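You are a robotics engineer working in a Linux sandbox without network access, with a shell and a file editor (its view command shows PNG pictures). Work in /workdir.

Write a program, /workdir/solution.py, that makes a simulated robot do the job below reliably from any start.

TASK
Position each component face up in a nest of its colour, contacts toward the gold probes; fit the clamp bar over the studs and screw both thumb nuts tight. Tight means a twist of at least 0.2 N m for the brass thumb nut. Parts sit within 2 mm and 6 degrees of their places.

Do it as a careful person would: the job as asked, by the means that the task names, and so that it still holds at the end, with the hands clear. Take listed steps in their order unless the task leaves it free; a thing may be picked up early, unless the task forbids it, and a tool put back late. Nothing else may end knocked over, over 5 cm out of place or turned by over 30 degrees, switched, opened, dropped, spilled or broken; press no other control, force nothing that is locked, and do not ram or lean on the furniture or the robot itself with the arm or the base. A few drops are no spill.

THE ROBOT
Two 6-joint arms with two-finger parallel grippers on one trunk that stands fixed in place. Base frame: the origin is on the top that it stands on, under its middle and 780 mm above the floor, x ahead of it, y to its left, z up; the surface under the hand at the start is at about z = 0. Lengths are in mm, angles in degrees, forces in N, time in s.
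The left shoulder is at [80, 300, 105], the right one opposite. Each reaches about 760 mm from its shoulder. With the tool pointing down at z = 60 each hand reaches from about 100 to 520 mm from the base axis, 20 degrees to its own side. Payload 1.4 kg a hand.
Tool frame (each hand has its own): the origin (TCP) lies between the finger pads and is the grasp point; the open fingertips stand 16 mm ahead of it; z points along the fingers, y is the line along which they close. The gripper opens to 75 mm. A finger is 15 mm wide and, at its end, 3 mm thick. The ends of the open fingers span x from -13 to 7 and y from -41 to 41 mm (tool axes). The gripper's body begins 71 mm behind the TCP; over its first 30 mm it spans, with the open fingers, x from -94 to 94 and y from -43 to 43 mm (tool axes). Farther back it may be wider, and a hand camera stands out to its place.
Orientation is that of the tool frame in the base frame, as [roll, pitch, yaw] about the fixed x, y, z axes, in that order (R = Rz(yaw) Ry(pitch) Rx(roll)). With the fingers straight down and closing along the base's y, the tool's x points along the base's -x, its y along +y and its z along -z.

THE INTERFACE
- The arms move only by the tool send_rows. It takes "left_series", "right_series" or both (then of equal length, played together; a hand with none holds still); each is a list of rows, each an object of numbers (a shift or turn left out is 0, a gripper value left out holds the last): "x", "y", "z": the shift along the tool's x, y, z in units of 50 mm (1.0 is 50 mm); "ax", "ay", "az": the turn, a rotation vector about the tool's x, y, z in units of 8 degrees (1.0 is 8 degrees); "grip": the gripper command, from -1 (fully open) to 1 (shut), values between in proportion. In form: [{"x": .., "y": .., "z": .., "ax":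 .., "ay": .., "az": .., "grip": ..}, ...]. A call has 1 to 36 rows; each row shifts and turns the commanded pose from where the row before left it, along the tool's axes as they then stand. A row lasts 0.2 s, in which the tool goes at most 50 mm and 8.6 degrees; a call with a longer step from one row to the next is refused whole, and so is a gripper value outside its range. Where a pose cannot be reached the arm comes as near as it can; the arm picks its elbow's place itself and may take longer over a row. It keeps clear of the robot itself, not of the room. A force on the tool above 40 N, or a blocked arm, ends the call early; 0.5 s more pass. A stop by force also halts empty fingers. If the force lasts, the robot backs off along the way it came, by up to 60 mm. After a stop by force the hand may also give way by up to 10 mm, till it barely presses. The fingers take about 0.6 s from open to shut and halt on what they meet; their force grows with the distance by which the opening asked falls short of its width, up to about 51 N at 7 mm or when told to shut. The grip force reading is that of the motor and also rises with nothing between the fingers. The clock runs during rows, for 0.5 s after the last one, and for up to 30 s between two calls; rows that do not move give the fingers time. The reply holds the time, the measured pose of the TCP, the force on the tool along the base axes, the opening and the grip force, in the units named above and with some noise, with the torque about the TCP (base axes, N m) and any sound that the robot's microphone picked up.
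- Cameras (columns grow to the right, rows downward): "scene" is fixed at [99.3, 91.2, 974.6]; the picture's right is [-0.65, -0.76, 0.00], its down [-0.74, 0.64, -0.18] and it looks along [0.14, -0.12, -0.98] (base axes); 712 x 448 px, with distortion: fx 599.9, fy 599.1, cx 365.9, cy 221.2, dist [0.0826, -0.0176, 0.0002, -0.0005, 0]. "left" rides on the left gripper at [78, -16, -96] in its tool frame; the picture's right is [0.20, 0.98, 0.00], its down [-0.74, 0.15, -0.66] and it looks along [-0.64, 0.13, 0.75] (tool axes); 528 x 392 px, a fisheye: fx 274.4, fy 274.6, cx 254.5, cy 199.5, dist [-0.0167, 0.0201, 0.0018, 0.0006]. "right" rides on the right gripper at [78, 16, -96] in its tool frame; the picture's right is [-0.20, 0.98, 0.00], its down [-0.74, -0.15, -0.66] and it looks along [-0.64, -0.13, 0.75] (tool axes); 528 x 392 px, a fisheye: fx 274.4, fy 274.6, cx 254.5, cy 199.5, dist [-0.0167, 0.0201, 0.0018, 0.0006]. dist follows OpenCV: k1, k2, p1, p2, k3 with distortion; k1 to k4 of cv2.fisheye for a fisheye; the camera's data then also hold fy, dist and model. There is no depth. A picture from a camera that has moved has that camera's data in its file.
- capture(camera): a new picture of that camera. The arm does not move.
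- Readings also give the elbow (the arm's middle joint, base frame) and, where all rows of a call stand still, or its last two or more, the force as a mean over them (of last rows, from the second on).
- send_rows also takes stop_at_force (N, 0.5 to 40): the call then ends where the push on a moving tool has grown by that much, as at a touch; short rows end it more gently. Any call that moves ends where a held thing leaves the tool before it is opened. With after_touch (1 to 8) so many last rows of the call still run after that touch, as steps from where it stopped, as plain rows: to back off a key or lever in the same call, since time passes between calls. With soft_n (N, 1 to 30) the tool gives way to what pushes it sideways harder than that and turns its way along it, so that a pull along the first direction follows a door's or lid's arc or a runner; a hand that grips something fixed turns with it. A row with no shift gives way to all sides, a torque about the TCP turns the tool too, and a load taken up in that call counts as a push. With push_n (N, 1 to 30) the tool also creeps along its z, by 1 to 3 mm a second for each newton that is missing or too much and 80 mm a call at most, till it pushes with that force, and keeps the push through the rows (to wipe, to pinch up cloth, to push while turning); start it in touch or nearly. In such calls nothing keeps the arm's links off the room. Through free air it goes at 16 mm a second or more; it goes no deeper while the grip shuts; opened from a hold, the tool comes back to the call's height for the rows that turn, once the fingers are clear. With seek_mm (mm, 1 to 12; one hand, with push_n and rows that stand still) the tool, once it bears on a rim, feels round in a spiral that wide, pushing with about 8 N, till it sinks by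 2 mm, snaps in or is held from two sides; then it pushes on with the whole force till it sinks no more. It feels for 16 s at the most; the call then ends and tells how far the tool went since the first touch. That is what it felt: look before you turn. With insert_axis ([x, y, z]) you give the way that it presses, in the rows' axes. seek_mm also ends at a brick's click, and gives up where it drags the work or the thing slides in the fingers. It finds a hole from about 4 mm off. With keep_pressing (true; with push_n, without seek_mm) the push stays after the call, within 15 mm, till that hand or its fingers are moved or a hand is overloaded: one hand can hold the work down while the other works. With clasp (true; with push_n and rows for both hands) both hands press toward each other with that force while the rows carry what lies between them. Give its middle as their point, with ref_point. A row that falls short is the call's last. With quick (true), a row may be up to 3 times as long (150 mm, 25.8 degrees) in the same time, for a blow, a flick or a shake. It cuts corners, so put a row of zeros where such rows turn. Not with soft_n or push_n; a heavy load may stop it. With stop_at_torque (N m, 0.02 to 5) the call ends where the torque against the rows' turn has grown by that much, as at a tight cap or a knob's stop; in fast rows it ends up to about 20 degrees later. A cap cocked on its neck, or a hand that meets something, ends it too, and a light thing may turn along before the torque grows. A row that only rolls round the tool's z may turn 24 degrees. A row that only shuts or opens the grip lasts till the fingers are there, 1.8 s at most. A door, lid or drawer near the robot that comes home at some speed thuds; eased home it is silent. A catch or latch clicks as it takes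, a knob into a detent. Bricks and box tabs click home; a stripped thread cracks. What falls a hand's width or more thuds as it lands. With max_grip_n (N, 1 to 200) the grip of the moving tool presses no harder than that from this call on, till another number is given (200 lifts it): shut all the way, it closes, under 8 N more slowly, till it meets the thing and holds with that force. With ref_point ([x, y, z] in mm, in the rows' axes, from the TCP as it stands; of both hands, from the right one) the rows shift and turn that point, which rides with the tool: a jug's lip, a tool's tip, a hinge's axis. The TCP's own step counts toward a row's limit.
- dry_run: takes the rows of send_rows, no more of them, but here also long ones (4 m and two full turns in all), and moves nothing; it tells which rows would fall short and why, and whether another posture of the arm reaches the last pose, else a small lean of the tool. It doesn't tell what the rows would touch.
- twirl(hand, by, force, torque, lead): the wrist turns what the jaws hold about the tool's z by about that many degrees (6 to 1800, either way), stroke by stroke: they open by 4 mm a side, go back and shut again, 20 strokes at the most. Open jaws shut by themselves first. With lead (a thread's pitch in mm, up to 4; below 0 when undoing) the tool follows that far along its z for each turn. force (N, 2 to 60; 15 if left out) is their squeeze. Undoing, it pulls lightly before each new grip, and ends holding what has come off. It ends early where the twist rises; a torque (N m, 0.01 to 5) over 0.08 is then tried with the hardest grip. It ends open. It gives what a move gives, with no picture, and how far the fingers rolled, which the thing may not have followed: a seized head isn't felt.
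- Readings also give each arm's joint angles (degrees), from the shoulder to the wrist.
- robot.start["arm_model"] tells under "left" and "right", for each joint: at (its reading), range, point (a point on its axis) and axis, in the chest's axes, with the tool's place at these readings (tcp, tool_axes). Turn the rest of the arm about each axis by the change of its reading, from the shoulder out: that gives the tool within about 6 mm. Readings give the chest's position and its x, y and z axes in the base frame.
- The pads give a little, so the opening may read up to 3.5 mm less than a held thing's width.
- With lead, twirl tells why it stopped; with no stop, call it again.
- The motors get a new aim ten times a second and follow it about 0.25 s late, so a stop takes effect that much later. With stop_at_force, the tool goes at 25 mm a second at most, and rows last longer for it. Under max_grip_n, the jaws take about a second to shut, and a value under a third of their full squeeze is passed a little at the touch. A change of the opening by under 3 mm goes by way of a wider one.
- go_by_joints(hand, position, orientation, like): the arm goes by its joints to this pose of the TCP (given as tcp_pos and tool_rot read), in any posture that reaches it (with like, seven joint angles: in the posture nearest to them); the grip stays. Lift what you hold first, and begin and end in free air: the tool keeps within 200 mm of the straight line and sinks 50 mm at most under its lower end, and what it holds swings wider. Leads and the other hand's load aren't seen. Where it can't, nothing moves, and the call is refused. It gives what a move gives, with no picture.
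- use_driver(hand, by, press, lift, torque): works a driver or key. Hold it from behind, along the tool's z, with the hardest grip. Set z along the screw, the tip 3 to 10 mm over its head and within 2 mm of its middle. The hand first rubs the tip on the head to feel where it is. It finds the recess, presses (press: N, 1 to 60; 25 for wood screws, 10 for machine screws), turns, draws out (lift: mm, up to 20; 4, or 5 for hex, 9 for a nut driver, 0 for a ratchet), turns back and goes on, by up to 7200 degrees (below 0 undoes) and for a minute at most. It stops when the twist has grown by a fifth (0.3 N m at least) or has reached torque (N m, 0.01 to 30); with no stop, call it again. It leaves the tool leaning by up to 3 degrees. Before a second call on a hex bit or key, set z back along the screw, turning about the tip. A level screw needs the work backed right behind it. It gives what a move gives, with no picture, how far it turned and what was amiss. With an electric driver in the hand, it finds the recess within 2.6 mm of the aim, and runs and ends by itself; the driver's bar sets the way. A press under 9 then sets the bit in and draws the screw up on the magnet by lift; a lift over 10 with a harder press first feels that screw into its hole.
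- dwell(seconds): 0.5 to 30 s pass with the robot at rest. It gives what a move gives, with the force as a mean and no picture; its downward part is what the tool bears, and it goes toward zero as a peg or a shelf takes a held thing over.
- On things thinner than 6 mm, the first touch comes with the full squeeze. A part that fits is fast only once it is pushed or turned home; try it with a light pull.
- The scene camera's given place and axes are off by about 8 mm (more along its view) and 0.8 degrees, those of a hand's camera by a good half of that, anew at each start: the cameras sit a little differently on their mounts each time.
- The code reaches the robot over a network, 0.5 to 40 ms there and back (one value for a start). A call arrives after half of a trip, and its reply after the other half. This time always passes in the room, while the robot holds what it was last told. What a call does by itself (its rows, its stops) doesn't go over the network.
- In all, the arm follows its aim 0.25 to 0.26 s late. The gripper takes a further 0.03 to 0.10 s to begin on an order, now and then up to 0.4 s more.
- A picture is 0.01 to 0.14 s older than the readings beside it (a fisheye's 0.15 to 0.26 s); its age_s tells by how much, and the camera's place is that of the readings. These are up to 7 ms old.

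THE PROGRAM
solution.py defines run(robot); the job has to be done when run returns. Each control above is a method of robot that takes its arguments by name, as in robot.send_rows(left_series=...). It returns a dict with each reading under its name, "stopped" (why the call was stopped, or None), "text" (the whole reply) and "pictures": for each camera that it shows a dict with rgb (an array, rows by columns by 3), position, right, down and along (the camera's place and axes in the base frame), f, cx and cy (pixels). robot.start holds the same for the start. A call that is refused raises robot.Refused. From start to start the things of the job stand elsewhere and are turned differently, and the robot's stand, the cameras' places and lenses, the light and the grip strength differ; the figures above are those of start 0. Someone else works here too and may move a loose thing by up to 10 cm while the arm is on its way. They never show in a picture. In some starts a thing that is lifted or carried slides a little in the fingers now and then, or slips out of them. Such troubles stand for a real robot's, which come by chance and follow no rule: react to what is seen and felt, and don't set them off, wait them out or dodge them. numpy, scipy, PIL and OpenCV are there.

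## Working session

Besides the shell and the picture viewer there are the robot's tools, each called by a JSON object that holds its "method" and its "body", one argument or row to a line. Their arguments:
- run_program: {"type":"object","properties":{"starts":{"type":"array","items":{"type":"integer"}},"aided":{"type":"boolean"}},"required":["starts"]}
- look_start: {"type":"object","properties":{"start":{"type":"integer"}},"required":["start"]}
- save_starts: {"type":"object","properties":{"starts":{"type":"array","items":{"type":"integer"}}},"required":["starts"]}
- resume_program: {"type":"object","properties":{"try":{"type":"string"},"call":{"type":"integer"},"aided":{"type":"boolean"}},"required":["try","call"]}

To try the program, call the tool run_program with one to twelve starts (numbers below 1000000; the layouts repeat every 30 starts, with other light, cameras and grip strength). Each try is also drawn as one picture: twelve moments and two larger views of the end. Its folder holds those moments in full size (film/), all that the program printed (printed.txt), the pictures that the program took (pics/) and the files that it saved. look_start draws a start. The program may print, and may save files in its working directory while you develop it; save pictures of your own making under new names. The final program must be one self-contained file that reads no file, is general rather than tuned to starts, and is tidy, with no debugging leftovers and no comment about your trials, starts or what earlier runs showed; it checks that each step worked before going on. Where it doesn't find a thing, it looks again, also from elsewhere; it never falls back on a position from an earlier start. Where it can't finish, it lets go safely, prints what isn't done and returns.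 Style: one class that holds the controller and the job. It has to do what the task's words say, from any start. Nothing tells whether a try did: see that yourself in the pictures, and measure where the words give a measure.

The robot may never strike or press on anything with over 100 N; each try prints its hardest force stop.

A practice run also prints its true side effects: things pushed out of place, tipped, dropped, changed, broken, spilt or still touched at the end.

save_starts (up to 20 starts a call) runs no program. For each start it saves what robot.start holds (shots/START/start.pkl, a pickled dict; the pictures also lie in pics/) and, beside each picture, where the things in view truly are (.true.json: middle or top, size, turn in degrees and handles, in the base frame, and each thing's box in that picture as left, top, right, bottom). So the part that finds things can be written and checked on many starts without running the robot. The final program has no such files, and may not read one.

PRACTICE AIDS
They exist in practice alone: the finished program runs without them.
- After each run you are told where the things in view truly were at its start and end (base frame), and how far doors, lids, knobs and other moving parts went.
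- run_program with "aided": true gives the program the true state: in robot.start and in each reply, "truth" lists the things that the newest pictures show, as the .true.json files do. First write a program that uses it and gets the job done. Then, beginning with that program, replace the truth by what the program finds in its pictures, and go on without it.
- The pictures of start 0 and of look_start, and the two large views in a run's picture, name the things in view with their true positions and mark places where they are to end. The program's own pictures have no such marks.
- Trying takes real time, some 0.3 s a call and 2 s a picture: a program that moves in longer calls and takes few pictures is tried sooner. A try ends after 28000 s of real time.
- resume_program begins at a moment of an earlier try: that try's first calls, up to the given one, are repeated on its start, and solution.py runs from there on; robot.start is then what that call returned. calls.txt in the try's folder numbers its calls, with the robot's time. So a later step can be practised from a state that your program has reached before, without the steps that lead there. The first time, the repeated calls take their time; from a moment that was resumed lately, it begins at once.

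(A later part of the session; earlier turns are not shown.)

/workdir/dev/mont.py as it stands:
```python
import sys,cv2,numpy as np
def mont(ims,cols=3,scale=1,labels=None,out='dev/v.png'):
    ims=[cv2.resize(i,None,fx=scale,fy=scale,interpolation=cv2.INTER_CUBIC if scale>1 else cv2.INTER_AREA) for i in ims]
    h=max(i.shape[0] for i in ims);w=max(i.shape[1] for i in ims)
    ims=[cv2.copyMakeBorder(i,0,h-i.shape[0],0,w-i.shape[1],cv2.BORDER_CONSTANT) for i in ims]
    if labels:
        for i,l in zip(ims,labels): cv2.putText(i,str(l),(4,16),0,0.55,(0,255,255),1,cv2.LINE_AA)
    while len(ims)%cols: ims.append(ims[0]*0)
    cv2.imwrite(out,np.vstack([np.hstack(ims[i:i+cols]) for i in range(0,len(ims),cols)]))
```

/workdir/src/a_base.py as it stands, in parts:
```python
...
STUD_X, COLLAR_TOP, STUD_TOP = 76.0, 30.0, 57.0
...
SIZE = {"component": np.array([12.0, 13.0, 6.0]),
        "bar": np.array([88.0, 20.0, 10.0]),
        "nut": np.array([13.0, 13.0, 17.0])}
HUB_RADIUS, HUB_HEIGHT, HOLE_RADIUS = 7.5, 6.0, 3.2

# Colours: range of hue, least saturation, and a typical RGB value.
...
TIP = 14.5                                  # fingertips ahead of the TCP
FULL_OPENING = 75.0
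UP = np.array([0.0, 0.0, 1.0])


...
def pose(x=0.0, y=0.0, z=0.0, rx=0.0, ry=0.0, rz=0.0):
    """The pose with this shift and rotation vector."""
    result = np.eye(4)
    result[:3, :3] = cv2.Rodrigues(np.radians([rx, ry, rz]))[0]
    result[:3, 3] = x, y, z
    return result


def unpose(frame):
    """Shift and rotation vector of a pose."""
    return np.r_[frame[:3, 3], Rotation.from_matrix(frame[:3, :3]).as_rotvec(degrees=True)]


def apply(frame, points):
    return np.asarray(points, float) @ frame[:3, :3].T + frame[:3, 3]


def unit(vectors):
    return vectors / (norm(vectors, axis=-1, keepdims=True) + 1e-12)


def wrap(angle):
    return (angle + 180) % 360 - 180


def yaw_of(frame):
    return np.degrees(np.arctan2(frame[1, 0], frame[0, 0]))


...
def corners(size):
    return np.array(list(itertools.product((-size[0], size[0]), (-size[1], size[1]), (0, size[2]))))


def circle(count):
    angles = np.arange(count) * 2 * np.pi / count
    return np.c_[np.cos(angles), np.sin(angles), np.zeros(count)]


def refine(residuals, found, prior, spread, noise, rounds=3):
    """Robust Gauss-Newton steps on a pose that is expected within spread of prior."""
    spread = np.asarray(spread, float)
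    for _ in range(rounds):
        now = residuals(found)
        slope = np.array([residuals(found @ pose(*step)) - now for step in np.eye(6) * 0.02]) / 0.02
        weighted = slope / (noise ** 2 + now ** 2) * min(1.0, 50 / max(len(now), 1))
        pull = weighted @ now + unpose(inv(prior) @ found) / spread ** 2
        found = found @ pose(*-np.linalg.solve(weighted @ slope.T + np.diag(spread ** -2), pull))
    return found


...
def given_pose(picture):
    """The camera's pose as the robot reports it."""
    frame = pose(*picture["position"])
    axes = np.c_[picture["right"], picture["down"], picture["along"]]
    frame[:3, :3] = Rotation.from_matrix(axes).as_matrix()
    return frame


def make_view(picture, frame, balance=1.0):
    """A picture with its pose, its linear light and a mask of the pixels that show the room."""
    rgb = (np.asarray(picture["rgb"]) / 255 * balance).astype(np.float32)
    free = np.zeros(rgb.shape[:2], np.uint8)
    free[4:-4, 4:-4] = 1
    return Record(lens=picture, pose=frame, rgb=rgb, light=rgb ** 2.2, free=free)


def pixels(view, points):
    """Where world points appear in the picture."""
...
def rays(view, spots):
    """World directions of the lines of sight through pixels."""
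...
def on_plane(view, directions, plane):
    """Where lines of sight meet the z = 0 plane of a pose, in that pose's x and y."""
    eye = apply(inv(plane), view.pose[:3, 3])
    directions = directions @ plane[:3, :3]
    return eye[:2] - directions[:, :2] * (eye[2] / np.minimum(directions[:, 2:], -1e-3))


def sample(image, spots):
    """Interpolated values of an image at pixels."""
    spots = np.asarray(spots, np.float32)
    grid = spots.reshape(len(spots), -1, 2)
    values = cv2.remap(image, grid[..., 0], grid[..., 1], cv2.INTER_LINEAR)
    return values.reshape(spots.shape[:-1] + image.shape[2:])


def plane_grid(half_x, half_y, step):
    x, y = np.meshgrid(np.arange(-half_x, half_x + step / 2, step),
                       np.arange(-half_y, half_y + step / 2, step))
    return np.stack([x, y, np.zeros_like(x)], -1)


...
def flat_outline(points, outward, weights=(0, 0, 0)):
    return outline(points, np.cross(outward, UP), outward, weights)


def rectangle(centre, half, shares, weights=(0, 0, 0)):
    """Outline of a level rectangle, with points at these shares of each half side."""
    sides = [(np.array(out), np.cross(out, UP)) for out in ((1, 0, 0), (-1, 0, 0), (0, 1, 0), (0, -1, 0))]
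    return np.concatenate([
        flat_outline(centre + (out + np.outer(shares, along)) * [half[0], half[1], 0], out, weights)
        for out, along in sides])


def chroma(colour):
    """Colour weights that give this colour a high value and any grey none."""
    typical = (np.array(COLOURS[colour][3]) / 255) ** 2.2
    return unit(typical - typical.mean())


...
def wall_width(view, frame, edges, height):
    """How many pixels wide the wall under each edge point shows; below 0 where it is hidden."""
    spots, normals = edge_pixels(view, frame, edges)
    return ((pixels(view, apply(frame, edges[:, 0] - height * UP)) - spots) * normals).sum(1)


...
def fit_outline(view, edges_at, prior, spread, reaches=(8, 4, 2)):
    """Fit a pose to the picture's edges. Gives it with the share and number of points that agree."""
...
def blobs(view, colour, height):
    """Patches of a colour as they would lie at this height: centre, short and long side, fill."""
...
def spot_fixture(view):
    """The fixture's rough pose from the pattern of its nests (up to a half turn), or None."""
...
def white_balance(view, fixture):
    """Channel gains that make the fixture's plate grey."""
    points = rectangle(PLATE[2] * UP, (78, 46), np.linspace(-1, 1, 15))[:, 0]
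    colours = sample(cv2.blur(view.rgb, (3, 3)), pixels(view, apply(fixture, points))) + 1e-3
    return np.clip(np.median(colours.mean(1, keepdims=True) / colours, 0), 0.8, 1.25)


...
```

View /workdir/start0/pics/000_scene.png

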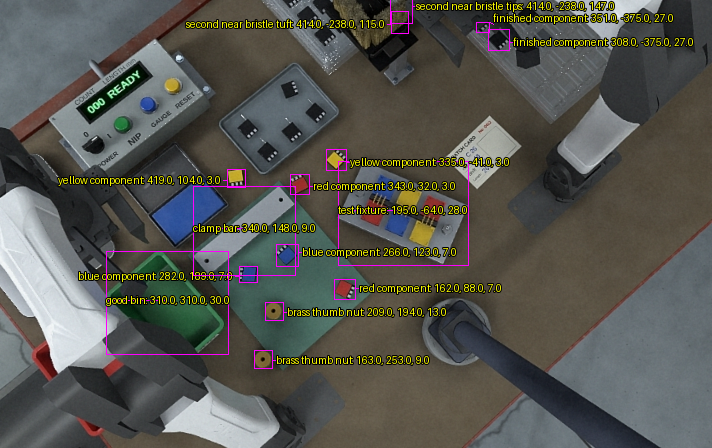

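```bash
cd /workdir; ls runs/003_start5/pics runs/004_start5/pics | head -120; python3 -c "
import pickle,json
s=pickle.load(open('shots/5/start.pkl','rb'))
print(json.dumps(s['arm_model']['left']))
print(json.dumps(s['arm_model']['right']))
print(s['text'])
print(list(s))
"; cat shots/5/pics/000_scene.true.json | head -c 2500
```

```text
runs/003_start5/pics:
000_left.json
000_left.png
000_right.json
000_right.png
000_scene.json
000_scene.png
001_left.json
001_left.png
003_left.json
003_left.png
006_left.json
006_left.png
008_left.json
008_left.png
059_left.json
059_left.png
061_left.json
061_left.png
064_left.json
064_left.png
066_left.json
066_left.png
068_left.json
068_left.png
070_left.json
070_left.png
073_left.json
073_left.png
075_left.json
075_left.png
078_left.json
078_left.png
081_left.json
081_left.png
083_left.json
083_left.png
085_left.json
085_left.png
088_left.json
088_left.png
090_left.json
090_left.png
093_left.json
093_left.png
095_left.json
095_left.png
097_left.json
097_left.png
099_left.json
099_left.png
102_left.json
102_left.png

runs/004_start5/pics:
000_left.json
000_left.png
000_right.json
000_right.png
000_scene.json
000_scene.png
058_left.json
058_left.png
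060_left.json
060_left.png
062_left.json
062_left.png
065_left.json
065_left.png
067_left.json
067_left.png
069_left.json
069_left.png
072_left.json
072_left.png
074_left.json
074_left.png
076_left.json
076_left.png
079_left.json
079_left.png
081_left.json
081_left.png
083_left.json
083_left.png
086_left.json
086_left.png
088_left.json
088_left.png
090_left.json
090_left.png
093_left.json
093_left.png
095_left.json
095_left.png
097_left.json
097_left.png
100_left.json
100_left.png
102_left.json
102_left.png
104_left.json
104_left.png
107_left.json
107_left.png
109_left.json
109_left.png
111_left.json
111_left.png
113_left.json
113_left.png
116_left.json
116_left.png
118_left.json
118_left.png
120_left.json
120_left.png
122_left.json
122_left.png
125_left.json
{"at": [-62.02, 21.3, 0.0, 81.17, 76.92, 90.71, -61.86], "range": [[-148.0, 173.0], [-88.0, 118.0], [0.0, 0.0], [2.0, 175.0], [-88.0, 88.0], [2.0, 178.0], [-118.0, 118.0]], "point": [[60.0, 300.0, -40.9], [69.4, 317.7, 0.0], [69.4, 317.7, 0.0], [114.4, 402.3, 246.0], [232.7, 625.0, 251.7], [251.6, 660.6, 178.1], [232.8, 626.3, 142.4]], "axis": [[0.0, 0.0, -1.0], [-0.8831, 0.4691, 0.0], [0.0, 0.0, 0.0], [-0.8831, 0.4691, 0.0], [-0.8831, 0.4691, 0.0], [0.4691, 0.8831, 0.0106], [0.006, -0.0152, 0.9999]], "slides": [false, false, false, false, false, false, false], "tcp": [188.0, 628.2, 11.7], "tool_axes": [[-1.0, -0.0029, 0.0059], [-0.0028, 0.9999, 0.0152], [-0.006, 0.0152, -0.9999]]}
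{"at": [0.39, 25.85, 0.0, 73.65, 82.06, 89.75, 0.38], "range": [[-148.0, 173.0], [-88.0, 118.0], [0.0, 0.0], [2.0, 175.0], [-88.0, 88.0], [2.0, 178.0], [-118.0, 118.0]], "point": [[60.0, -300.0, -40.9], [80.0, -299.8, 0.0], [80.0, -299.8, 0.0], [195.1, -299.1, 237.6], [446.6, -297.3, 256.4], [484.1, -297.1, 181.3], [443.7, -297.2, 147.1]], "axis": [[0.0, 0.0, 1.0], [-0.0068, 1.0, 0.0], [0.0, 0.0, 0.0], [-0.0068, 1.0, 0.0], [-0.0068, 1.0, 0.0], [-0.9996, -0.0068, 0.0272], [-0.0272, 0.0042, -0.9996]], "slides": [false, false, false, false, false, false, false], "tcp": [396.1, -296.7, 17.4], "tool_axes": [[-0.9996, -0.0002, 0.0272], [-0.0001, 1.0, 0.0042], [-0.0272, 0.0042, -0.9996]]}
time: 0.0
left_tcp_pos: [188.0, 628.3, 116.6]
left_tool_rot: [179.1, -0.3, -179.8]
left_ft_force: [-0.7, 0.2, -0.8]
left_ft_torque: [-0.02, 0.01, -0.01]
left_gripper_width: 75.0
left_finger_force: 0.1
left_joint angles: [-62.0, 21.3, 0.0, 81.2, 76.9, 90.7, -61.9]
left_elbow: [114.2, 401.9, 351.1]
right_tcp_pos: [396.1, -296.6, 122.4]
right_tool_rot: [179.8, -1.6, 180.0]
right_ft_force: [-0.4, -0.7, -0.2]
right_ft_torque: [0.02, -0.04, -0.02]
right_gripper_width: 75.0
right_finger_force: 0.1
right_joint angles: [0.4, 25.9, 0.0, 73.6, 82.1, 89.7, 0.4]
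right_elbow: [195.0, -298.8, 343.0]
chest position: [-0.1, -0.0, 105.0]
chest axes: [[1.0, 0.0, 0.0], [0.0, 1.0, 0.0], [0.0, 0.0, 1.0]]
['stopped', 'text', 'time', 'left_tcp_pos', 'left_tool_rot', 'left_ft_force', 'left_ft_torque', 'left_gripper_width', 'left_finger_force', 'left_joint angles', 'left_elbow', 'right_tcp_pos', 'right_tool_rot', 'right_ft_force', 'right_ft_torque', 'right_gripper_width', 'right_finger_force', 'right_joint angles', 'right_elbow', 'chest position', 'chest axes', 'pictures', 'arm_model']
{"time_s": 0.0, "things": [{"name": "test fixture", "centre": [278.0, 140.0, 28.0], "size": [184.0, 104.0, 57.0], "yaw": 96.0, "tilt": 0, "foot_top_z": [0.0, 57.0], "box": [287, 186, 397, 263]}, {"name": "red component", "centre": [274.0, 287.0, 7.0], "size": [24.0, 26.0, 6.0], "yaw": 166.0, "tilt": 0, "foot_top_z": [4.0, 11.0], "box": [254, 229, 271, 243]}, {"name": "blue component", "centre": [243.0, 405.0, 7.0], "size": [24.0, 26.0, 6.0], "yaw": 142.0, "tilt": 0, "foot_top_z": [4.0, 11.0], "box": [189, 251, 208, 269]}, {"name": "yellow component", "centre": [210.0, 346.0, 7.0], "size": [24.0, 26.0, 6.0], "yaw": 73.0, "tilt": 0, "foot_top_z": [4.0, 11.0], "box": [224, 265, 240, 282]}, {"name": "blue component", "centre": [390.0, 218.0, 3.0], "size": [24.0, 26.0, 6.0], "yaw": -38.0, "tilt": 0, "foot_top_z": [0.0, 7.0], "box": [285, 164, 304, 181]}, {"name": "yellow component", "centre": [238.0, 489.0, 3.0], "size": [24.0, 26.0, 6.0], "yaw": -131.0, "tilt": 0, "foot_top_z": [0.0, 7.0], "box": [143, 259, 163, 278]}, {"name": "red component", "centre": [380.0, 152.0, 3.0], "size": [24.0, 26.0, 6.0], "yaw": -81.0, "tilt": 0, "foot_top_z": [0.0, 7.0], "box": [322, 165, 337, 181]}, {"name": "clamp bar", "centre": [390.0, 348.0, 9.0], "size": [176.0, 40.0, 10.0], "yaw":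 -90.0, "tilt": 0, "foot_top_z": [4.0, 14.0], "box": [176, 162, 273, 195]}, {"name": "brass thumb nut", "centre": [335.0, 427.0, 13.0], "size": [26.0, 26.0, 17.0], "yaw": 2.0, "tilt": 0, "foot_top_z": [4.0, 21.0], "box": [174, 203, 190, 219]}, {"name": "brass thumb nut", "centre": [327.0, 314.0, 13.0], "size": [26.0, 26.0, 17.0], "yaw": -90.0, "tilt": 0, "foot_top_z": [4.0, 21.0], "box": [237, 201, 253, 216]}, {"name": "air hose", "centre": [439.0, -333.0, 82.0], "corners": [[512.0, -135.0, 111.0], [512.0, -135.0, 111.0], [360.0, -525.0, 26.0], [360.0, -525.0, 26.0]], "top_z": 115.0, "box": [480, 61, 664, 138]}, {"name": "finished component", "centre": [401.0, -307.0, 27.0], "size": [24.0, 26.0, 6.0], "yaw": -90.0, "tilt": 0, "foot_top_z": [24.0, 30.0], "box": [565, 123, 581, 138]}, {"name": "finished component", "centre": [401.0, -274.0, 27.0], "size": [24.0, 26.0, 6.0], "yaw": -91.0, "tilt": 0, "foot_top_z": [24.0, 30.0], "box": [547, 125, 562, 140]}, {"name": "finished component", "centre": [444.0, -306.0, 27.0], "size": [24.0, 26.0, 6.0], "yaw": -91.0, "tilt": 0, "foot_top_z": [24.0, 30.0], "box": [567, 106, 576, 116]}, {"name": "finished component", "centre": [358.0, -241.0, 27.0], "size": [2
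```

```bash
cd /workdir; python3 -c "
import sys,pickle,cv2;sys.path.insert(0,'dev')
from mont import mont
L=pickle.load(open('runs/003_start5/log.pkl','rb'))
print([t for t,r,c in L])
D={t:r['pictures']['left'] for t,r,c in L if 'left' in r['pictures']}
ks=list(D)[:24:2]
mont([D[k]['rgb'][...,::-1].copy() for k in ks],3,1,ks)
for t,r,c in L: print(t,c[0])
"
```

```text
['start', 'a', 'b', 'b2', 'c', 'd', 'e', 'f', 'g', 'g2', 'h', 'i', 'i2', 'j', 'k', 'l', 'm', 'n', 'o', 'p', 'q', 'r', 's']
start [188.  628.3 116.6]
a [330. 200. 130.]
b [280. 140. 120.]
b2 [280. 140. 120.]
c [280. 140.  80.]
d [300. 140.  62.]
e [300. 140.  80.]
f [300. 140.  80.]
g [330. 140.  80.]
g2 [330. 140.  50.]
h [330.  70.  90.]
i [250.  70.  90.]
i2 [250. 140.  60.]
j [280. 140. 100.]
k [280. 140. 100.]
l [280.  90.  90.]
m [280. 140. 100.]
n [300. 300. 100.]
o [300. 300.  50.]
p [310. 310.  45.]
q [390. 348.  80.]
r [390. 348.  45.]
s [370. 300.  45.]
```

View /workdir/dev/v.png

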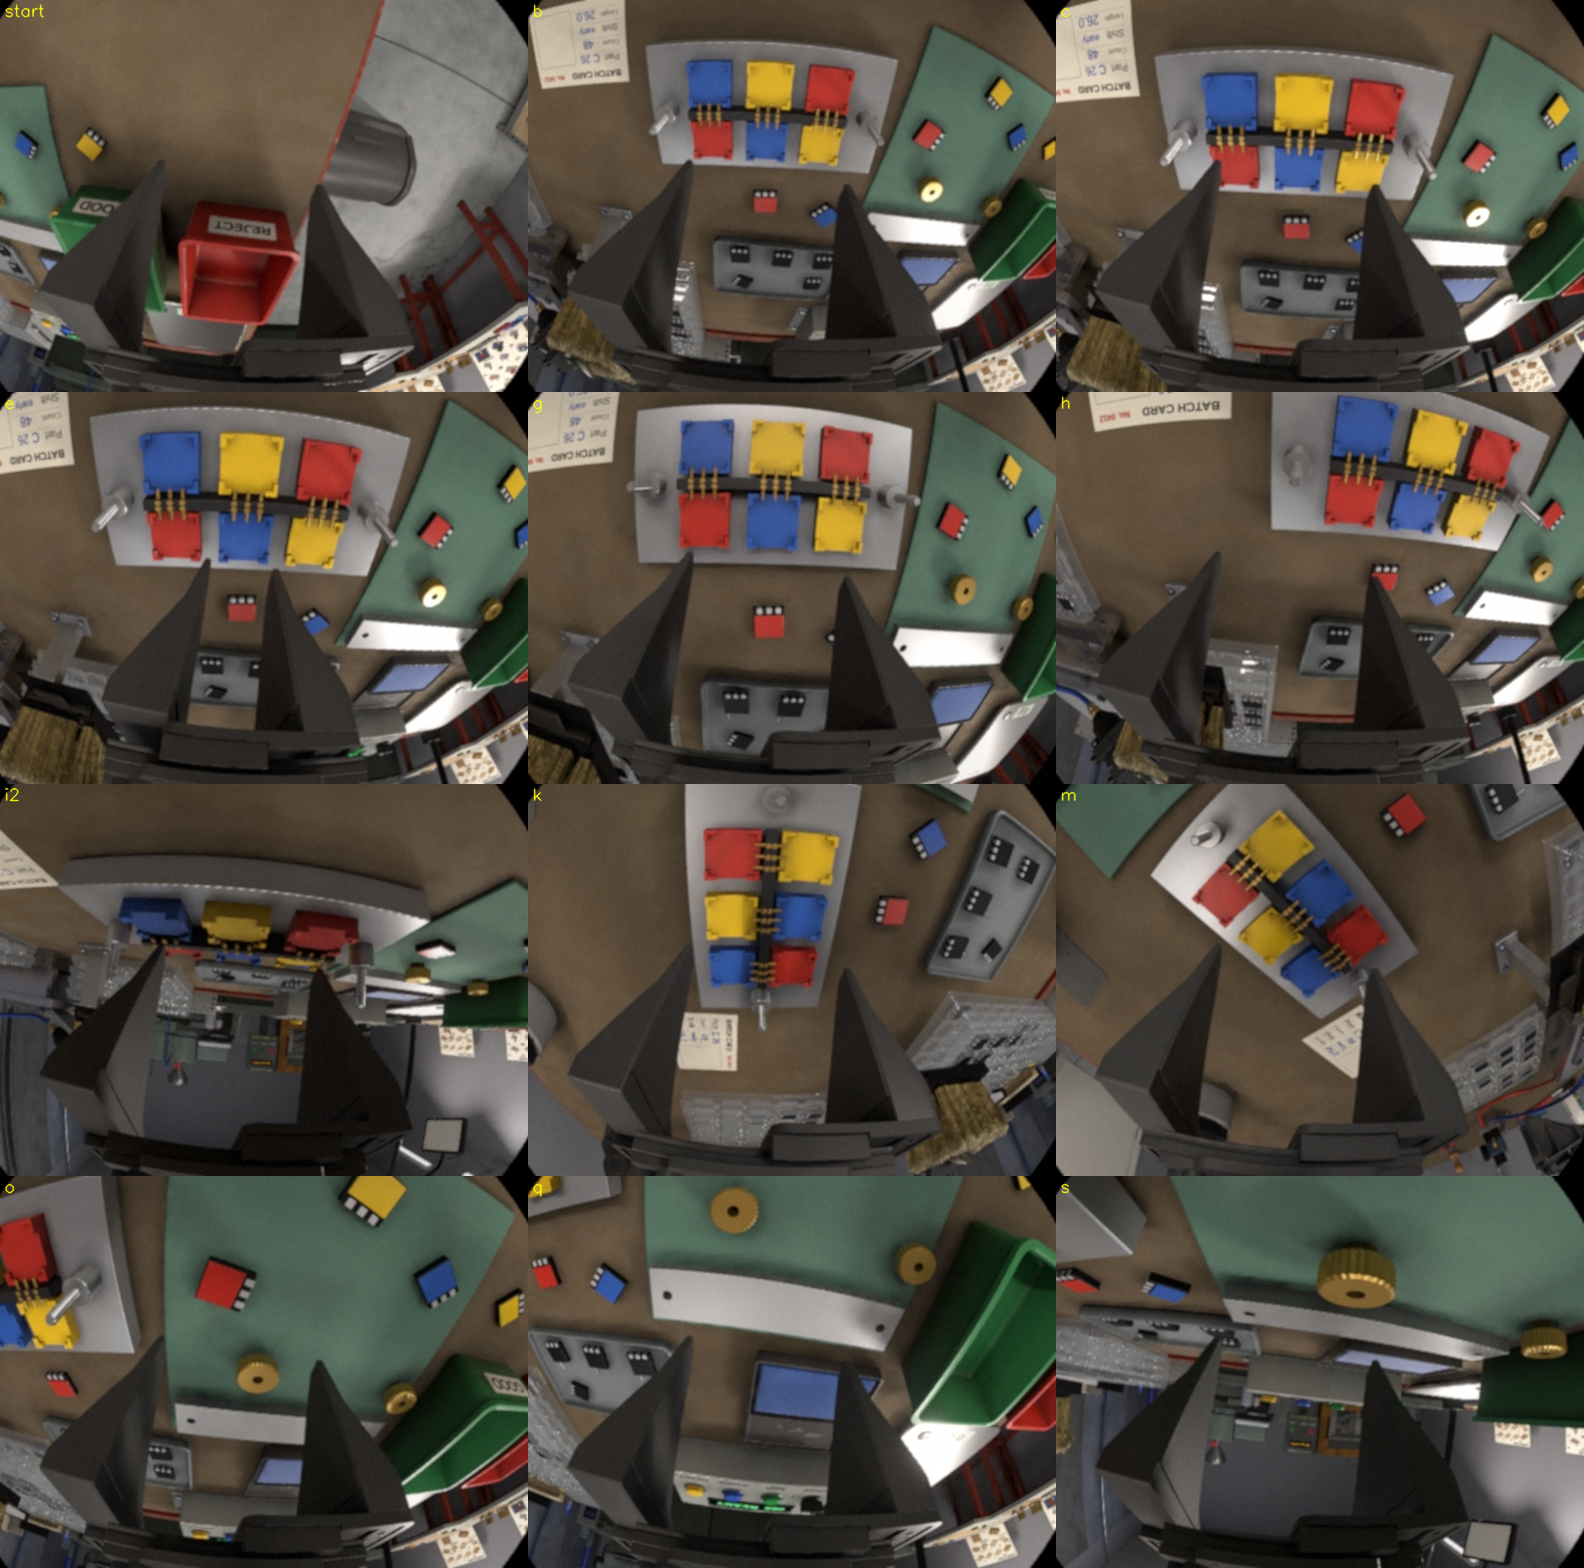

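```bash
cd /workdir; cat > src/b_parts.py <<'EOF'


# ---------------------------------------------------------------------------------- parts

def component_pattern(points, blur):
    """What makes up a component's top at these points: body, label, contacts and surroundings."""
    def band(axis, low, high):
        at, width = points[:, axis], blur[:, axis] * np.sqrt(2)
        return (erf((at - low) / width) - erf((at - high) / width)) / 2

    x, y = points.T / 12
    label = band(0, -LABEL[0], LABEL[0]) * band(1, LABEL[1], LABEL[2])
    contacts = sum(band(0, at - CONTACT[0], at + CONTACT[0]) for at in (-7, 0, 7)) * band(1, *CONTACT[1:])
    left, right = band(0, -99, -12), band(0, 12, 99)
    front, back = band(1, -99, -13) * band(0, -12, 12), band(1, 13, 99) * band(0, -12, 12)
    return np.c_[np.ones(len(x)), label, contacts, label * x, label * y,
                 left, right, front, back, left * y, right * y, front * x, back * x]


def component_match(view, around, blur):
    """A function that tells how the pixels near a pose differ from a component at some pose."""
    region = np.zeros_like(view.free)
    rim = pixels(view, apply(around, corners(SIZE["component"] + [blur + 0.3, blur + 0.3, 0])[1::2]))
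    cv2.fillConvexPoly(region, cv2.convexHull(np.round(rim).astype(np.int32)), 1)
    rows, columns = np.nonzero(region & view.free)
    if len(rows) < 80:
        return None
    light, top = view.light[rows, columns], pose(z=SIZE["component"][2])
    sight, beside, below = (rays(view, np.c_[columns, rows] + step) for step in ((0, 0), (1, 0), (0, 1)))
    here, beside, below = (on_plane(view, lines, around @ top) for lines in (sight, beside, below))
    widths = np.hypot(beside - here, below - here) * blur

    def match(frame):
        pattern = component_pattern(on_plane(view, sight, frame @ top), widths)
        colours = np.linalg.solve(pattern.T @ pattern + 1e-3 * np.eye(13), pattern.T @ light)
        return (light - pattern @ colours).ravel() / np.sqrt(light.var(0).mean()), colours

    return match


def component_score(view, frame, blur):
    """The share of the picture's variation that a face-up component at this pose explains."""
    match = component_match(view, frame, blur)
    if match is None:
        return 0.0
    rest, (body, label, contacts, *_) = match(frame)
    return (1 - rest.var()) * (min(label.max(), contacts.min()) > 0.2 * body.mean())


def fit_component(view, prior, spread, blurs=(3.0, 1.8, 1.2)):
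    found = prior
    for blur in blurs:
        match = component_match(view, found, blur)
        if match is None:
            return prior, 0.0
        found = refine(lambda frame: match(frame)[0], found, prior, spread, 0.4, rounds=4, worth=3000)
    return found, component_score(view, found, blurs[-1])


def bar_outline(view, frame):
    size = SIZE["bar"]
    edges = rectangle(size[2] * UP, size, np.linspace(-0.92, 0.92, 24))
    wall = wall_width(view, frame, edges, size[2])
    holes = [flat_outline(circle(20) * BAR_HOLE + [x, 0, size[2]], -circle(20), unit(np.ones(3)))
             for x in (-STUD_X, STUD_X)]
    return np.concatenate([edges[(wall < 0) | (wall > 3)]] + holes)


def nut_outline(view, frame):
    """The silhouette of a nut's head, and the rim of its hole."""
    radius, _, top = SIZE["nut"]
    eye, ring = apply(inv(frame), view.pose[:3, 3]), circle(48)
    upper = eye[2] > top / 2
    heights = np.where((ring @ eye > radius) == upper, HUB_HEIGHT, top)
    hole = circle(16) * HOLE_RADIUS + UP * top * upper
    return np.concatenate([flat_outline(ring * radius + np.outer(heights, UP), ring, chroma("brass")),
                           flat_outline(hole, -circle(16), unit(np.ones(3)))])


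def fit_part(view, kind, prior, spread):
    """A part's pose near prior, and how well the picture bears it out, from 0 to 1."""
    if kind == "component":
        return fit_component(view, prior, spread)
    edges = bar_outline if kind == "bar" else nut_outline
    return fit_outline(view, lambda frame: edges(view, frame), prior, spread)[:2]


def guess_components(view, colour):
    guesses = []
    for blob in blobs(view, colour, 8):
        if 13 < blob.short and blob.long < 29:
            turns = [pose(*blob.centre, 2, rz=yaw) @ pose(y=-2.2) for yaw in range(0, 360, 15)]
            guesses.append(max(turns, key=lambda frame: component_score(view, frame, 1.8)))
    return guesses


def guess_nuts(view):
    return [pose(*blob.centre, 2) for blob in blobs(view, "brass", 15) if 17 < blob.short and blob.long < 45]


def guess_bars(view):
    """Poses at which two dark spots on plain grey lie as far apart as the bar's holes."""
    grid = plane_grid(300, 550, 1.0) + [300, 150, 13]
    spots = pixels(view, grid)
    flat = sample(view.rgb, spots)
    grey = cv2.GaussianBlur(flat.mean(-1), (0, 0), 1.2)
    ring = cv2.circle(np.zeros((17, 17), np.uint8), (8, 8), 8, 1)
    least, most = cv2.erode(grey, ring), cv2.dilate(grey, ring)
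    tint = cv2.filter2D(flat, -1, ring / ring.sum())
    depth = (least - grey) / (most + 1e-3) * (tint.min(-1) > 0.72 * tint.max(-1)) * sample(view.free, spots)
    peaks = (depth > 0.12) & (depth == cv2.dilate(depth, np.ones((9, 9))))
    guesses = []
    for a, b in itertools.combinations(grid[peaks], 2):
        if abs(norm(b - a) - 2 * STUD_X) < 9:
            frame = pose(*(a + b)[:2] / 2, 3, rz=np.degrees(np.arctan2(b[1] - a[1], b[0] - a[0])))
            top = sample(view.rgb, pixels(view, apply(frame, plane_grid(64, 12, 4) + 10 * UP)))
            if np.mean(top.min(-1) > 0.72 * top.max(-1)) > 0.9:
                guesses.append(frame)
    return guesses


def guess_parts(view, kind, colour):
    """Rough poses of whatever in the picture could be such a part."""
    if kind == "component":
        return guess_components(view, colour)
    return guess_bars(view) if kind == "bar" else guess_nuts(view)
EOF
cat > src/c_arm.py <<'EOF'


# ----------------------------------------------------------------------------------- arms
# The robot's readings and commands follow its nominal model. An arm's errors (24 numbers: base
# pose, joint offsets, joint give per N m, tool pose) lead from those to the true pose.

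def make_arm(start, hand):
    model, chest = start["arm_model"][hand], np.array(start["chest position"])
    moving = np.any(model["axis"], axis=1)
    home = pose(*chest + model["tcp"])
    home[:3, :3] = Rotation.from_matrix(np.transpose(model["tool_axes"])).as_matrix()
    command = read_pose(start, hand)
    return Record(hand=hand, moving=moving, home=home, command=command, in_step=False, parked=False,
                  at=np.array(model["at"])[moving], limits=np.array(model["range"])[moving],
                  points=np.array(model["point"])[moving] + chest, axes=unit(np.array(model["axis"])[moving]),
                  mount=inv(command) @ given_pose(start["pictures"][hand]), balance=1.0,
                  errors=np.zeros(24), calibrated=False)


def read_pose(reading, hand):
    frame = pose(*reading[hand + "_tcp_pos"])
    frame[:3, :3] = Rotation.from_euler("xyz", reading[hand + "_tool_rot"], degrees=True).as_matrix()
    return frame


def turn_about(point, axis, angle):
    result = pose(0, 0, 0, *np.multiply(axis, angle))
    result[:3, 3] = point - result[:3, :3] @ point
    return result


def pointing_down(x=0.0, y=0.0, z=0.0, yaw=0.0):
    """A tool pose with the fingers straight down and the camera looking along yaw."""
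    return pose(x, y, z, rz=yaw) @ pose(ry=180)


def bearing(arm, point):
    x, y = point[:2] - arm.points[0, :2]
    return np.degrees(np.arctan2(y, x))


def forward(arm, joints):
    """The nominal tool pose, with a point and the direction of each joint's axis."""
    moved, points, axes = np.eye(4), [], []
    for point, axis, angle in zip(arm.points, arm.axes, joints - arm.at):
        points.append(apply(moved, point))
        axes.append(moved[:3, :3] @ axis)
        moved = moved @ turn_about(point, axis, angle)
    return moved @ arm.home, np.array(points), np.array(axes)


def inverse(arm, tool):
    """Joint angles for a nominal tool pose, and how far they are from a limit (below 0: no reach)."""
    wrist = apply(tool @ inv(arm.home), arm.points[-1])
    joints = np.array([bearing(arm, wrist) * arm.axes[0, 2], 10, 95, 70, 90, 0])
    joints[-1] = unpose(inv(forward(arm, joints)[0]) @ tool)[5] * (arm.axes[-1] @ arm.home[:3, 2])
    for _ in range(12):
        now, points, axes = forward(arm, joints)
        miss = np.r_[wrist - points[-1], unpose(tool @ inv(now))[3:]]
        if norm(miss) < 0.01:
            joints = wrap(joints)
            spare = np.r_[joints - arm.limits[:, 0], arm.limits[:, 1] - joints, joints[2] - STRAIGHT_ELBOW]
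            return joints, spare.min()
        slopes = np.c_[np.radians(np.cross(axes, points[-1] - points)), axes]
        step = np.linalg.solve(slopes @ slopes.T + 1e-4 * np.eye(6), slopes @ miss)
        joints = joints + step * min(1.0, 30 / np.abs(step).max())
    return joints, -90.0


def posture(arm, tool):
    """A nominal tool pose with the joints' axes and the torque that gravity puts on them."""
    _, points, axes = forward(arm, inverse(arm, tool)[0])
    centres = np.array([points[1:3].mean(0), points[2:4].mean(0), points[4], apply(tool, [10, 0, -100])])
    weights = np.outer([13, 10, 8, 8], -UP) / 1000
    torques = [np.cross(centres - point, weights)[first:].sum(0) @ axis
               for point, axis, first in zip(points, axes, (0, 0, 1, 2, 3, 3))]
    return Record(tool=tool, points=points, axes=axes, torques=np.array(torques))


def true_pose(stance, errors):
    base, offsets, give, tool = errors.reshape(4, 6)
    moved = pose(*base)
    for point, axis, angle in zip(stance.points, stance.axes, offsets + give * stance.torques):
        moved = moved @ turn_about(point, axis, angle)
    return moved @ stance.tool @ pose(*tool)


def nominal_pose(arm, goal):
    """The nominal tool pose at which the tool truly stands at goal."""
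    tool = goal
    for _ in range(3):
        tool = tool @ inv(true_pose(posture(arm, tool), arm.errors)) @ goal
    return tool


def reach_margin(arm, goal):
    return inverse(arm, nominal_pose(arm, goal))[1]


def fit_errors(sightings):
    """An arm's errors from pairs of a posture and the true tool pose that was seen in it."""
    spread = np.r_[[25, 25, 2, 0.15, 0.15, 1], [3] * 6, [0.4] * 6, [1, 1, 1, 0.3, 0.3, 0.3]]

    def residuals(scaled):
        misses = [unpose(inv(seen) @ true_pose(stance, scaled * spread)) for stance, seen in sightings]
        return np.r_[np.ravel(np.divide(misses, [0.5, 0.5, 0.5, 0.2, 0.2, 0.15])), scaled]

    return least_squares(residuals, np.zeros(24), loss="soft_l1", max_nfev=40).x * spread
EOF
python3 - <<'EOF'
import re
s=open('/workdir/src/a_base.py').read()
s=s.replace('''HUB_RADIUS, HUB_HEIGHT, HOLE_RADIUS = 7.5, 6.0, 3.2
''','''LABEL = np.array([11.0, -7.5, 12.0])        # on a component: half width, from y, to y
CONTACT = np.array([1.8, -13.3, -9.0])
HUB_RADIUS, HUB_HEIGHT, HOLE_RADIUS = 7.5, 6.0, 3.2
BAR_HOLE = 3.3
''')
s=s.replace('''FULL_OPENING = 75.0
''','''FULL_OPENING = 75.0
STRAIGHT_ELBOW = 20.0                       # the elbow is kept bent beyond this reading
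''')
s=s.replace('''def refine(residuals, found, prior, spread, noise, rounds=3):
    """Robust Gauss-Newton steps on a pose that is expected within spread of prior."""''','''def refine(residuals, found, prior, spread, noise, rounds=3, worth=50):
    """Robust Gauss-Newton steps on a pose that is expected within spread of prior.

    All residuals together count as no more than worth independent ones.
    """''').replace("min(1.0, 50 / max","min(1.0, worth / max")
open('/workdir/src/a_base.py','w').write(s)
EOF
cat > dev/lib.py <<'EOF'
import glob as _g, pickle, json, time, sys, os
for _f in sorted(_g.glob('/workdir/src/[a-z]_*.py')):
    exec(compile(open(_f).read(), _f, 'exec'))
np.set_printoptions(precision=2,suppress=True,linewidth=200)
EOF
cat > dev/t2.py <<'EOF'
from lib import *
for i in range(20):
    s=pickle.load(open(f'../shots/{i}/start.pkl','rb'));c=s['pictures']['scene']
    v=make_view(c,given_pose(c));F=spot_fixture(v);v=make_view(c,given_pose(c),white_balance(v,F))
    T=json.load(open(f'../shots/{i}/pics/000_scene.true.json'))['things']
    off=F[:2,3]-[t for t in T if t['name']=='test fixture'][0]['centre'][:2]
    o=[];t0=time.time()
    for kind,col,name in [('component',c,c+' component') for c in('red','yellow','blue')]+[('bar',None,'clamp bar'),('nut',None,'brass thumb nut')]:
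        tt=[t for t in T if t['name']==name];oo=[]
        for g in guess_parts(v,kind,col):
            f,sc=fit_part(v,kind,g,[5,5,3,1,1,10])
            t=min(tt,key=lambda t:norm(f[:2,3]-off-t['centre'][:2])) if tt else None
            if t and norm(f[:2,3]-off-t['centre'][:2])<20: oo.append('%.2f'%sc+('(%d)'%wrap(yaw_of(f)-t['yaw']) if kind=='component' else ''))
            else: oo.append('X%.2f'%sc)
        o.append(name[:3]+'%d:'%len(tt)+','.join(oo))
    print(i,*o,round(time.time()-t0,1))
for h in('left','right'):
    a=make_arm(s,h);t0=time.time()
    for yaw in range(-180,180,45): print(h,yaw,inverse(a,pointing_down(300,0,30,yaw)))
    print(time.time()-t0)
EOF
cd dev; python3 t2.py
```

```text
0 red2:0.72(-177),0.75(-172),X0.70,X0.00 yel2:0.00(-178),0.00(11),X0.00 blu2:0.65(-3),0.56(175),X0.00 cla1:1.00 bra2:1.00,1.00,X0.25,X0.27,X0.33,X0.55,X0.33,X0.41 1.1
1 red2:0.83(-179),0.79(-176) yel2:0.95(0) blu2:X0.00,0.79(175),0.77(-173) cla1:1.00,X0.35,X0.38,X0.40 bra2:0.84,X0.25,X0.33,0.72,X0.41,X0.23 0.8
2 red2:X0.86,0.93(-177),0.88(-177) yel2:X0.00,0.00(90),0.00(-178) blu2:X0.90,0.00(-173),0.00(-153) cla1: bra2:X0.27,X0.36,X0.34,X0.20,X0.27,0.78,0.62 1.0
3 red2:0.70(172),0.69(175) yel2:0.00(175),0.00(-91),X0.88 blu2:0.64(-173) cla1:X0.34,X0.47,X0.38,X0.52 bra2:X0.19,X0.36,0.81,X0.30,X0.47,X0.36,0.70,X0.34 0.8
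4 red2:X0.79,0.90(-179) yel2:0.92(-3),X0.88,0.87(-92) blu2:X0.91,0.82(-179),0.96(178) cla1:1.00 bra2:X0.28,X0.20,X0.47,X0.30,0.72,0.70,X0.38 0.8
5 red2:0.72(-175),0.00(174),X0.00 yel2:0.83(-1),0.00(-102),X0.00 blu2:0.60(-173),0.69(2),X0.73 cla1:X0.38,1.00 bra2:X0.38,X0.36,X0.23,X0.39,0.70,0.80,X0.33 1.0
6 red2:0.71(-175),0.77(-174) yel2:X0.00,0.00(-81),0.00(-178) blu2:X0.81,0.64(-173),0.00(-171) cla1:0.98,X0.47 bra2:X0.14,X0.23,X0.02,X0.27,0.70,0.66,X0.31,X0.28 0.9
7 red2:0.82(178),0.74(177),X0.00 yel2:0.83(2),0.88(0) blu2:0.64(177),0.64(-175) cla1:X0.45,X0.35,1.00,X0.34 bra2:X0.45,X0.17,X0.31,X0.48,0.77,0.66 0.9
8 red2:X0.00,X0.00,X0.00,0.68(179),0.76(176),X0.00,X0.00,X0.00,X0.00,X0.89 yel2:X0.00,0.76(102),0.00(-171) blu2:X0.00,0.66(176),0.00(175) cla1:1.00,X0.60 bra2:X0.39,0.80,1.00,X0.34,X0.66,X0.27,X0.34 1.4
9 red2:0.82(-176),0.77(-177),X0.89 yel2:0.86(0),0.82(1) blu2:0.59(173),0.57(177) cla1:X0.50,1.00 bra2:X0.62,X0.30,X0.47,X0.20,1.00,0.81,X0.28 0.9
10 red2:X0.00,X0.00,0.62(3),0.00(-172),X0.59,X0.80,X0.66,X0.00 yel2:0.74(-10),0.84(-1),X0.00 blu2:0.60(174),0.65(-171),X0.79 cla1:X0.33,X0.51,1.00 bra2:X0.28,X0.31,X0.42,X0.23,X0.23,0.66,0.67,X0.36,X0.34 1.4
11 red2:0.71(175),0.66(172),X0.00 yel2:0.83(0),0.69(-6) blu2:0.70(-176),0.59(-176) cla1:1.00 bra2:X0.25,X0.34,X0.27,X0.36,0.64,0.64,X0.20,X0.19,X0.34 0.8
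12 red2:X0.63,X0.00,X0.89,X0.00,0.77(176) yel2:X0.83,0.71(21),0.82(4) blu2:X0.78,X0.00,0.71(166),0.00(-105) cla1:X0.34,0.48,0.90 bra2:X0.34,X0.34,X0.31,0.69,0.73,X0.38,X0.25 1.0
13 red2:0.68(171),0.73(-175) yel2:0.81(0),X0.00 blu2:0.77(174),0.62(175) cla1:X0.47,X0.43,X0.50,X0.37,X0.45,X0.51 bra2:X0.30,X0.31,X0.39,0.70,X0.36,X0.42,X0.25 0.8
14 red2:0.72(175),0.69(173) yel2:0.00(-8),0.00(-8),X0.00 blu2:0.67(173),0.68(176),X0.00 cla1:X0.43,X0.53,1.00,X0.59,X0.60 bra2:0.78,X0.55,X0.75,1.00,X0.30,X0.16,X0.33 0.9
15 red2:0.71(-173),0.70(173) yel2:0.80(0),0.81(0) blu2:0.60(172),0.61(170) cla1: bra2:0.83,X0.47,X0.27,0.78,X0.16,X0.34 0.7
16 red2:0.76(176),X0.90,0.74(-175) yel2:X0.00,0.00(177),0.00(92) blu2:0.69(171),0.56(175),X0.00 cla1:X0.51,X0.45,1.00,X0.39,X0.26 bra2:X0.19,X0.22,0.72,X0.31,X0.28,0.67,X0.70,X0.31 1.0
17 red2:0.87(-177),0.86(178) yel2:0.89(-3),0.00(84) blu2:0.75(-179),0.83(177) cla1:1.00 bra2:X0.28,X0.28,X0.34,0.72,X0.31,0.67,X0.36,X0.38 0.7
18 red2:0.85(-178),0.78(-170),X0.91 yel2:X0.88,0.93(0),0.85(-3) blu2:0.75(174),X0.82,0.00(-176) cla1:1.00,X0.27,X0.36,X0.50 bra2:X0.17,X0.33,X0.09,0.69,0.66,X0.27,X0.38,X0.27 1.0
19 red2:0.54(-178),0.56(-174) yel2:0.00(177),X0.00,0.00(6) blu2:0.67(171),0.70(176),X0.00 cla1:X0.64,1.00,X0.32,X0.40 bra2:X0.34,X0.19,0.66,X0.34,X0.28,X0.33,0.64 0.9
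left -180 (array([  56.86,   21.95,  100.22,   57.84,   90.  , -123.15]), np.float64(-5.152509175125445))
left -135 (array([ 57.77,  28.94,  89.95,  61.12,  90.  , -77.24]), np.float64(26.881777262915932))
left -90 (array([ 55.11,  35.19,  80.13,  64.68,  90.01, -34.9 ]), np.float64(23.315158329978658))
left -45 (array([50.69, 37.19, 76.86, 65.95, 90.01,  5.68]), np.float64(22.05164242328948))
left 0 (array([46.56, 33.73, 82.47, 63.8 , 90.01, 46.55]), np.float64(24.196131028995666))
left 45 (array([44.74, 26.87, 93.07, 60.07, 90.  , 89.73]), np.float64(27.931274757973114))
left 90 (array([ 46.83,  20.42, 102.36,  57.23,  90.  , 136.82]), np.float64(-18.821758786818577))
left 135 (array([  52.16,   18.28,  105.29,   56.44,   90.  , -172.85]), np.float64(-54.85151174343895))
0.009032964706420898
right -180 (array([  56.88,   22.03,  100.1 ,   57.87,   90.  , -123.13]), np.float64(-5.129518016037963))
right -135 (array([  52.19,   18.36,  105.17,   56.47,   90.  , -172.82]), np.float64(-54.81860631926597))
right -90 (array([ 46.87,  20.5 , 102.24,  57.26,  90.  , 136.87]), np.float64(-18.86771784334678))
right -45 (array([44.79, 26.95, 92.95, 60.11, 89.99, 89.78]), np.float64(27.893174675925337))
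right 0 (array([46.6 , 33.8 , 82.35, 63.85, 90.  , 46.59]), np.float64(24.150819050944733))
right 45 (array([50.72, 37.26, 76.74, 66.  , 90.  ,  5.72]), np.float64(22.00272324127843))
right 90 (array([ 55.13,  35.26,  80.02,  64.73,  90.  , -34.87]), np.float64(23.26886666383308))
right 135 (array([ 57.79,  29.01,  89.84,  61.16,  90.  , -77.22]), np.float64(26.84212996089417))
0.008652448654174805
```

```bash
cd /workdir; python3 - <<'EOF'
import json,glob,collections,numpy as np
N=collections.defaultdict(list)
for i in range(20):
    seen=set()
    for f in glob.glob(f'shots/{i}/pics/*.true.json'):
        for t in json.load(open(f))['things']:
            k=(t['name'],tuple(t.get('centre',t.get('top',[]))))
            if k in seen: continue
            seen.add(k);N[t['name']].append((i,t))
for n,L in N.items():
    c=np.array([t.get('centre',t.get('top')) for i,t in L])
    print(n,len(L),c.min(0),c.max(0),L[0][1].get('size'),sorted(set(t.get('yaw',0) for i,t in L))[:4])
EOF
```

```text
test fixture 20 [ 171. -103.   28.] [345. 165.  29.] [184.0, 104.0, 57.0] [-155.0, -141.0, -91.0, -90.0]
red component 40 [162.  32.   3.] [464. 475.   7.] [24.0, 26.0, 6.0] [-179.0, -170.0, -148.0, -143.0]
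blue component 40 [162. -29.   3.] [462. 547.   7.] [24.0, 26.0, 6.0] [-177.0, -175.0, -161.0, -139.0]
yellow component 40 [160. -41.   3.] [419. 530.   7.] [24.0, 26.0, 6.0] [-179.0, -172.0, -164.0, -162.0]
clamp bar 20 [340. 148.   9.] [390. 398.   9.] [176.0, 40.0, 10.0] [-93.0, -90.0]
brass thumb nut 40 [163. -17.   9.] [474. 527.  13.] [26.0, 26.0, 17.0] [-174.0, -122.0, -90.0, -86.0]
second near bristle tuft 5 [ 414. -238.  115.] [ 464. -188.  115.] None [0]
finished component 86 [ 308. -375.   10.] [ 444. -191.   27.] [24.0, 26.0, 6.0] [-92.0, -91.0, -90.0, -89.0]
second near bristle tips 4 [ 414. -238.  147.] [ 414. -238.  147.] None [0]
parts scale tare button 4 [464. 345.  19.] [464. 345.  19.] None [0]
good bin 7 [310. 310.  30.] [360. 360.  30.] [100.0, 150.0, 60.0] [-88.0]
air hose 9 [ 389. -383.   34.] [ 487. -283.   82.] None [0]
raw component 2 [418. 237.   7.] [468. 287.   7.] [24.0, 26.0, 6.0] [-83.0]
terminal block 3 [ 406. -343.    7.] [ 456. -343.    7.] [32.0, 11.0, 14.0] [-82.0]
```

```bash
cd /workdir/dev; cat > t3.py <<'EOF'
from lib import *
from mont import mont
V=pickle.load(open('views2.pkl','rb'))
print(V[0].keys())
ims=[];lab=[]
for e in V[::5]:
    c=e['pic'];C=e['F']@inv(e['M']);v=make_view(c,C);v=make_view(c,C,white_balance(v,e['F']))
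    T=json.load(open(f'../shots/{e["st"]}/pics/000_scene.true.json'))['things']
    o=[];t0=time.time()
    for kind,col,name in [('component',c,c+' component') for c in('red','yellow','blue')]+[('bar',None,'clamp bar'),('nut',None,'brass thumb nut')]:
        tt=[t for t in T if t['name']==name];oo=[]
        for g in guess_parts(v,kind,col):
            f,sc=fit_part(v,kind,g,[5,5,3,3,3,10])
            t=min(tt,key=lambda t:norm(f[:2,3]-t['centre'][:2])) if tt else None
            if t and norm(f[:2,3]-t['centre'][:2])<20: oo.append('%.2f'%sc+('(%d)'%wrap(yaw_of(f)-t['yaw']) if kind=='component' else '')+'z%.1f'%(f[2,3]-t['foot_top_z'][0]))
            else: oo.append('X%.2f'%sc)
            if kind!='bar' and len(ims)<96:
                p=pixels(v,f[:3,3]+[0,0,6]);ims.append(cv2.getRectSubPix(c['rgb'][...,::-1].copy(),(64,64),tuple(map(float,p.round()))));lab.append(oo[-1])
        o.append(name[:3]+':'+','.join(oo))
    print(e['st'],*o,round(time.time()-t0,1))
mont(ims,12,2,lab,'v.png')
EOF
python3 t3.py
```

```text
dict_keys(['tag', 'pic', 'truth', 'r', 'cmd', 'h', 'M', 'm', 'cols', 'F', 'st', 'arm', 'q', 'C', 'Tr'])
5 red:0.00(176)z-3.2,0.99(0)z-1.9 yel:0.98(-178)z-4.8 blu:0.00(-177)z-4.9 cla: bra:X0.00,X0.22,X0.25 0.6
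5 red:0.00(-179)z-2.3 yel: blu:0.79(-174)z0.4 cla: bra:X0.00,X0.34 0.4
5 red:0.74(1)z-1.6,0.00(179)z-3.6 yel: blu:0.95(0)z-2.9 cla: bra:X0.22,X0.44,X0.02 0.4
5 red:0.00(176)z-5.3 yel:0.00(-179)z-2.5 blu:0.94(-1)z-2.2 cla: bra:X0.59,X0.22 0.4
5 red:0.94(-178)z-4.0 yel: blu:0.90(-178)z-3.4 cla: bra:X0.23,X0.17 0.4
5 red:0.95(179)z-8.0,0.91(-179)z-5.8 yel: blu:0.99(0)z-0.1 cla: bra:X0.52 0.6
5 red:0.00(178)z-2.0 yel: blu:0.98(0)z-2.5 cla: bra:X0.19,X0.12,0.92z-2.6 0.4
2 red:0.00(97)z0.6,0.00(-177)z-4.2 yel: blu:0.95(-177)z-3.2 cla: bra:0.58z6.7,X0.28,X0.02 0.4
2 red:0.91(0)z-4.6 yel:0.00(179)z-2.7 blu: cla: bra:X0.14,0.55z9.5,X0.00 0.4
2 red: yel:0.00(-179)z-0.9,0.00(-179)z0.0 blu: cla: bra:X0.30,X0.27,X0.42,0.56z8.1,X0.33 0.4
2 red: yel: blu: cla: bra:X0.36 0.2
2 red: yel:0.96(179)z0.5,0.00(-179)z1.6 blu: cla: bra:X0.44,X0.34,X0.22,0.45z8.4 0.4
16 red:0.94(179)z-2.9,0.90(-178)z-2.3 yel:0.94(-1)z-1.9 blu:0.00(172)z-0.4 cla:X0.20 bra:0.69z1.6,X0.12,X0.33,X0.17,X0.02 0.5
16 red:0.85(-178)z1.9 yel: blu:0.00(-178)z1.8 cla: bra:X0.28 0.3
16 red:0.88(-178)z-2.8 yel:0.00(-3)z-5.3 blu:0.00(-179)z0.7,0.72(171)z-5.5 cla: bra:X0.22,X0.34,X0.25 0.5
16 red:0.81(-178)z-2.6 yel:0.93(0)z-5.3 blu:0.91(-175)z0.4,0.65(178)z-4.1 cla:0.99z-1.4 bra:0.83z0.4,X0.31,X0.11,X0.30,X0.21 0.6
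16 red:0.90(179)z-2.8 yel: blu: cla: bra:X0.28,0.92z0.6,X0.35 0.3
16 red: yel: blu:0.79(178)z-6.3 cla: bra:X0.48,X0.38 0.3
16 red:0.92(-179)z-3.0 yel: blu:0.94(0)z-0.1 cla:X0.27,X0.24 bra:0.94z0.3,X0.19,X0.24 0.4
```

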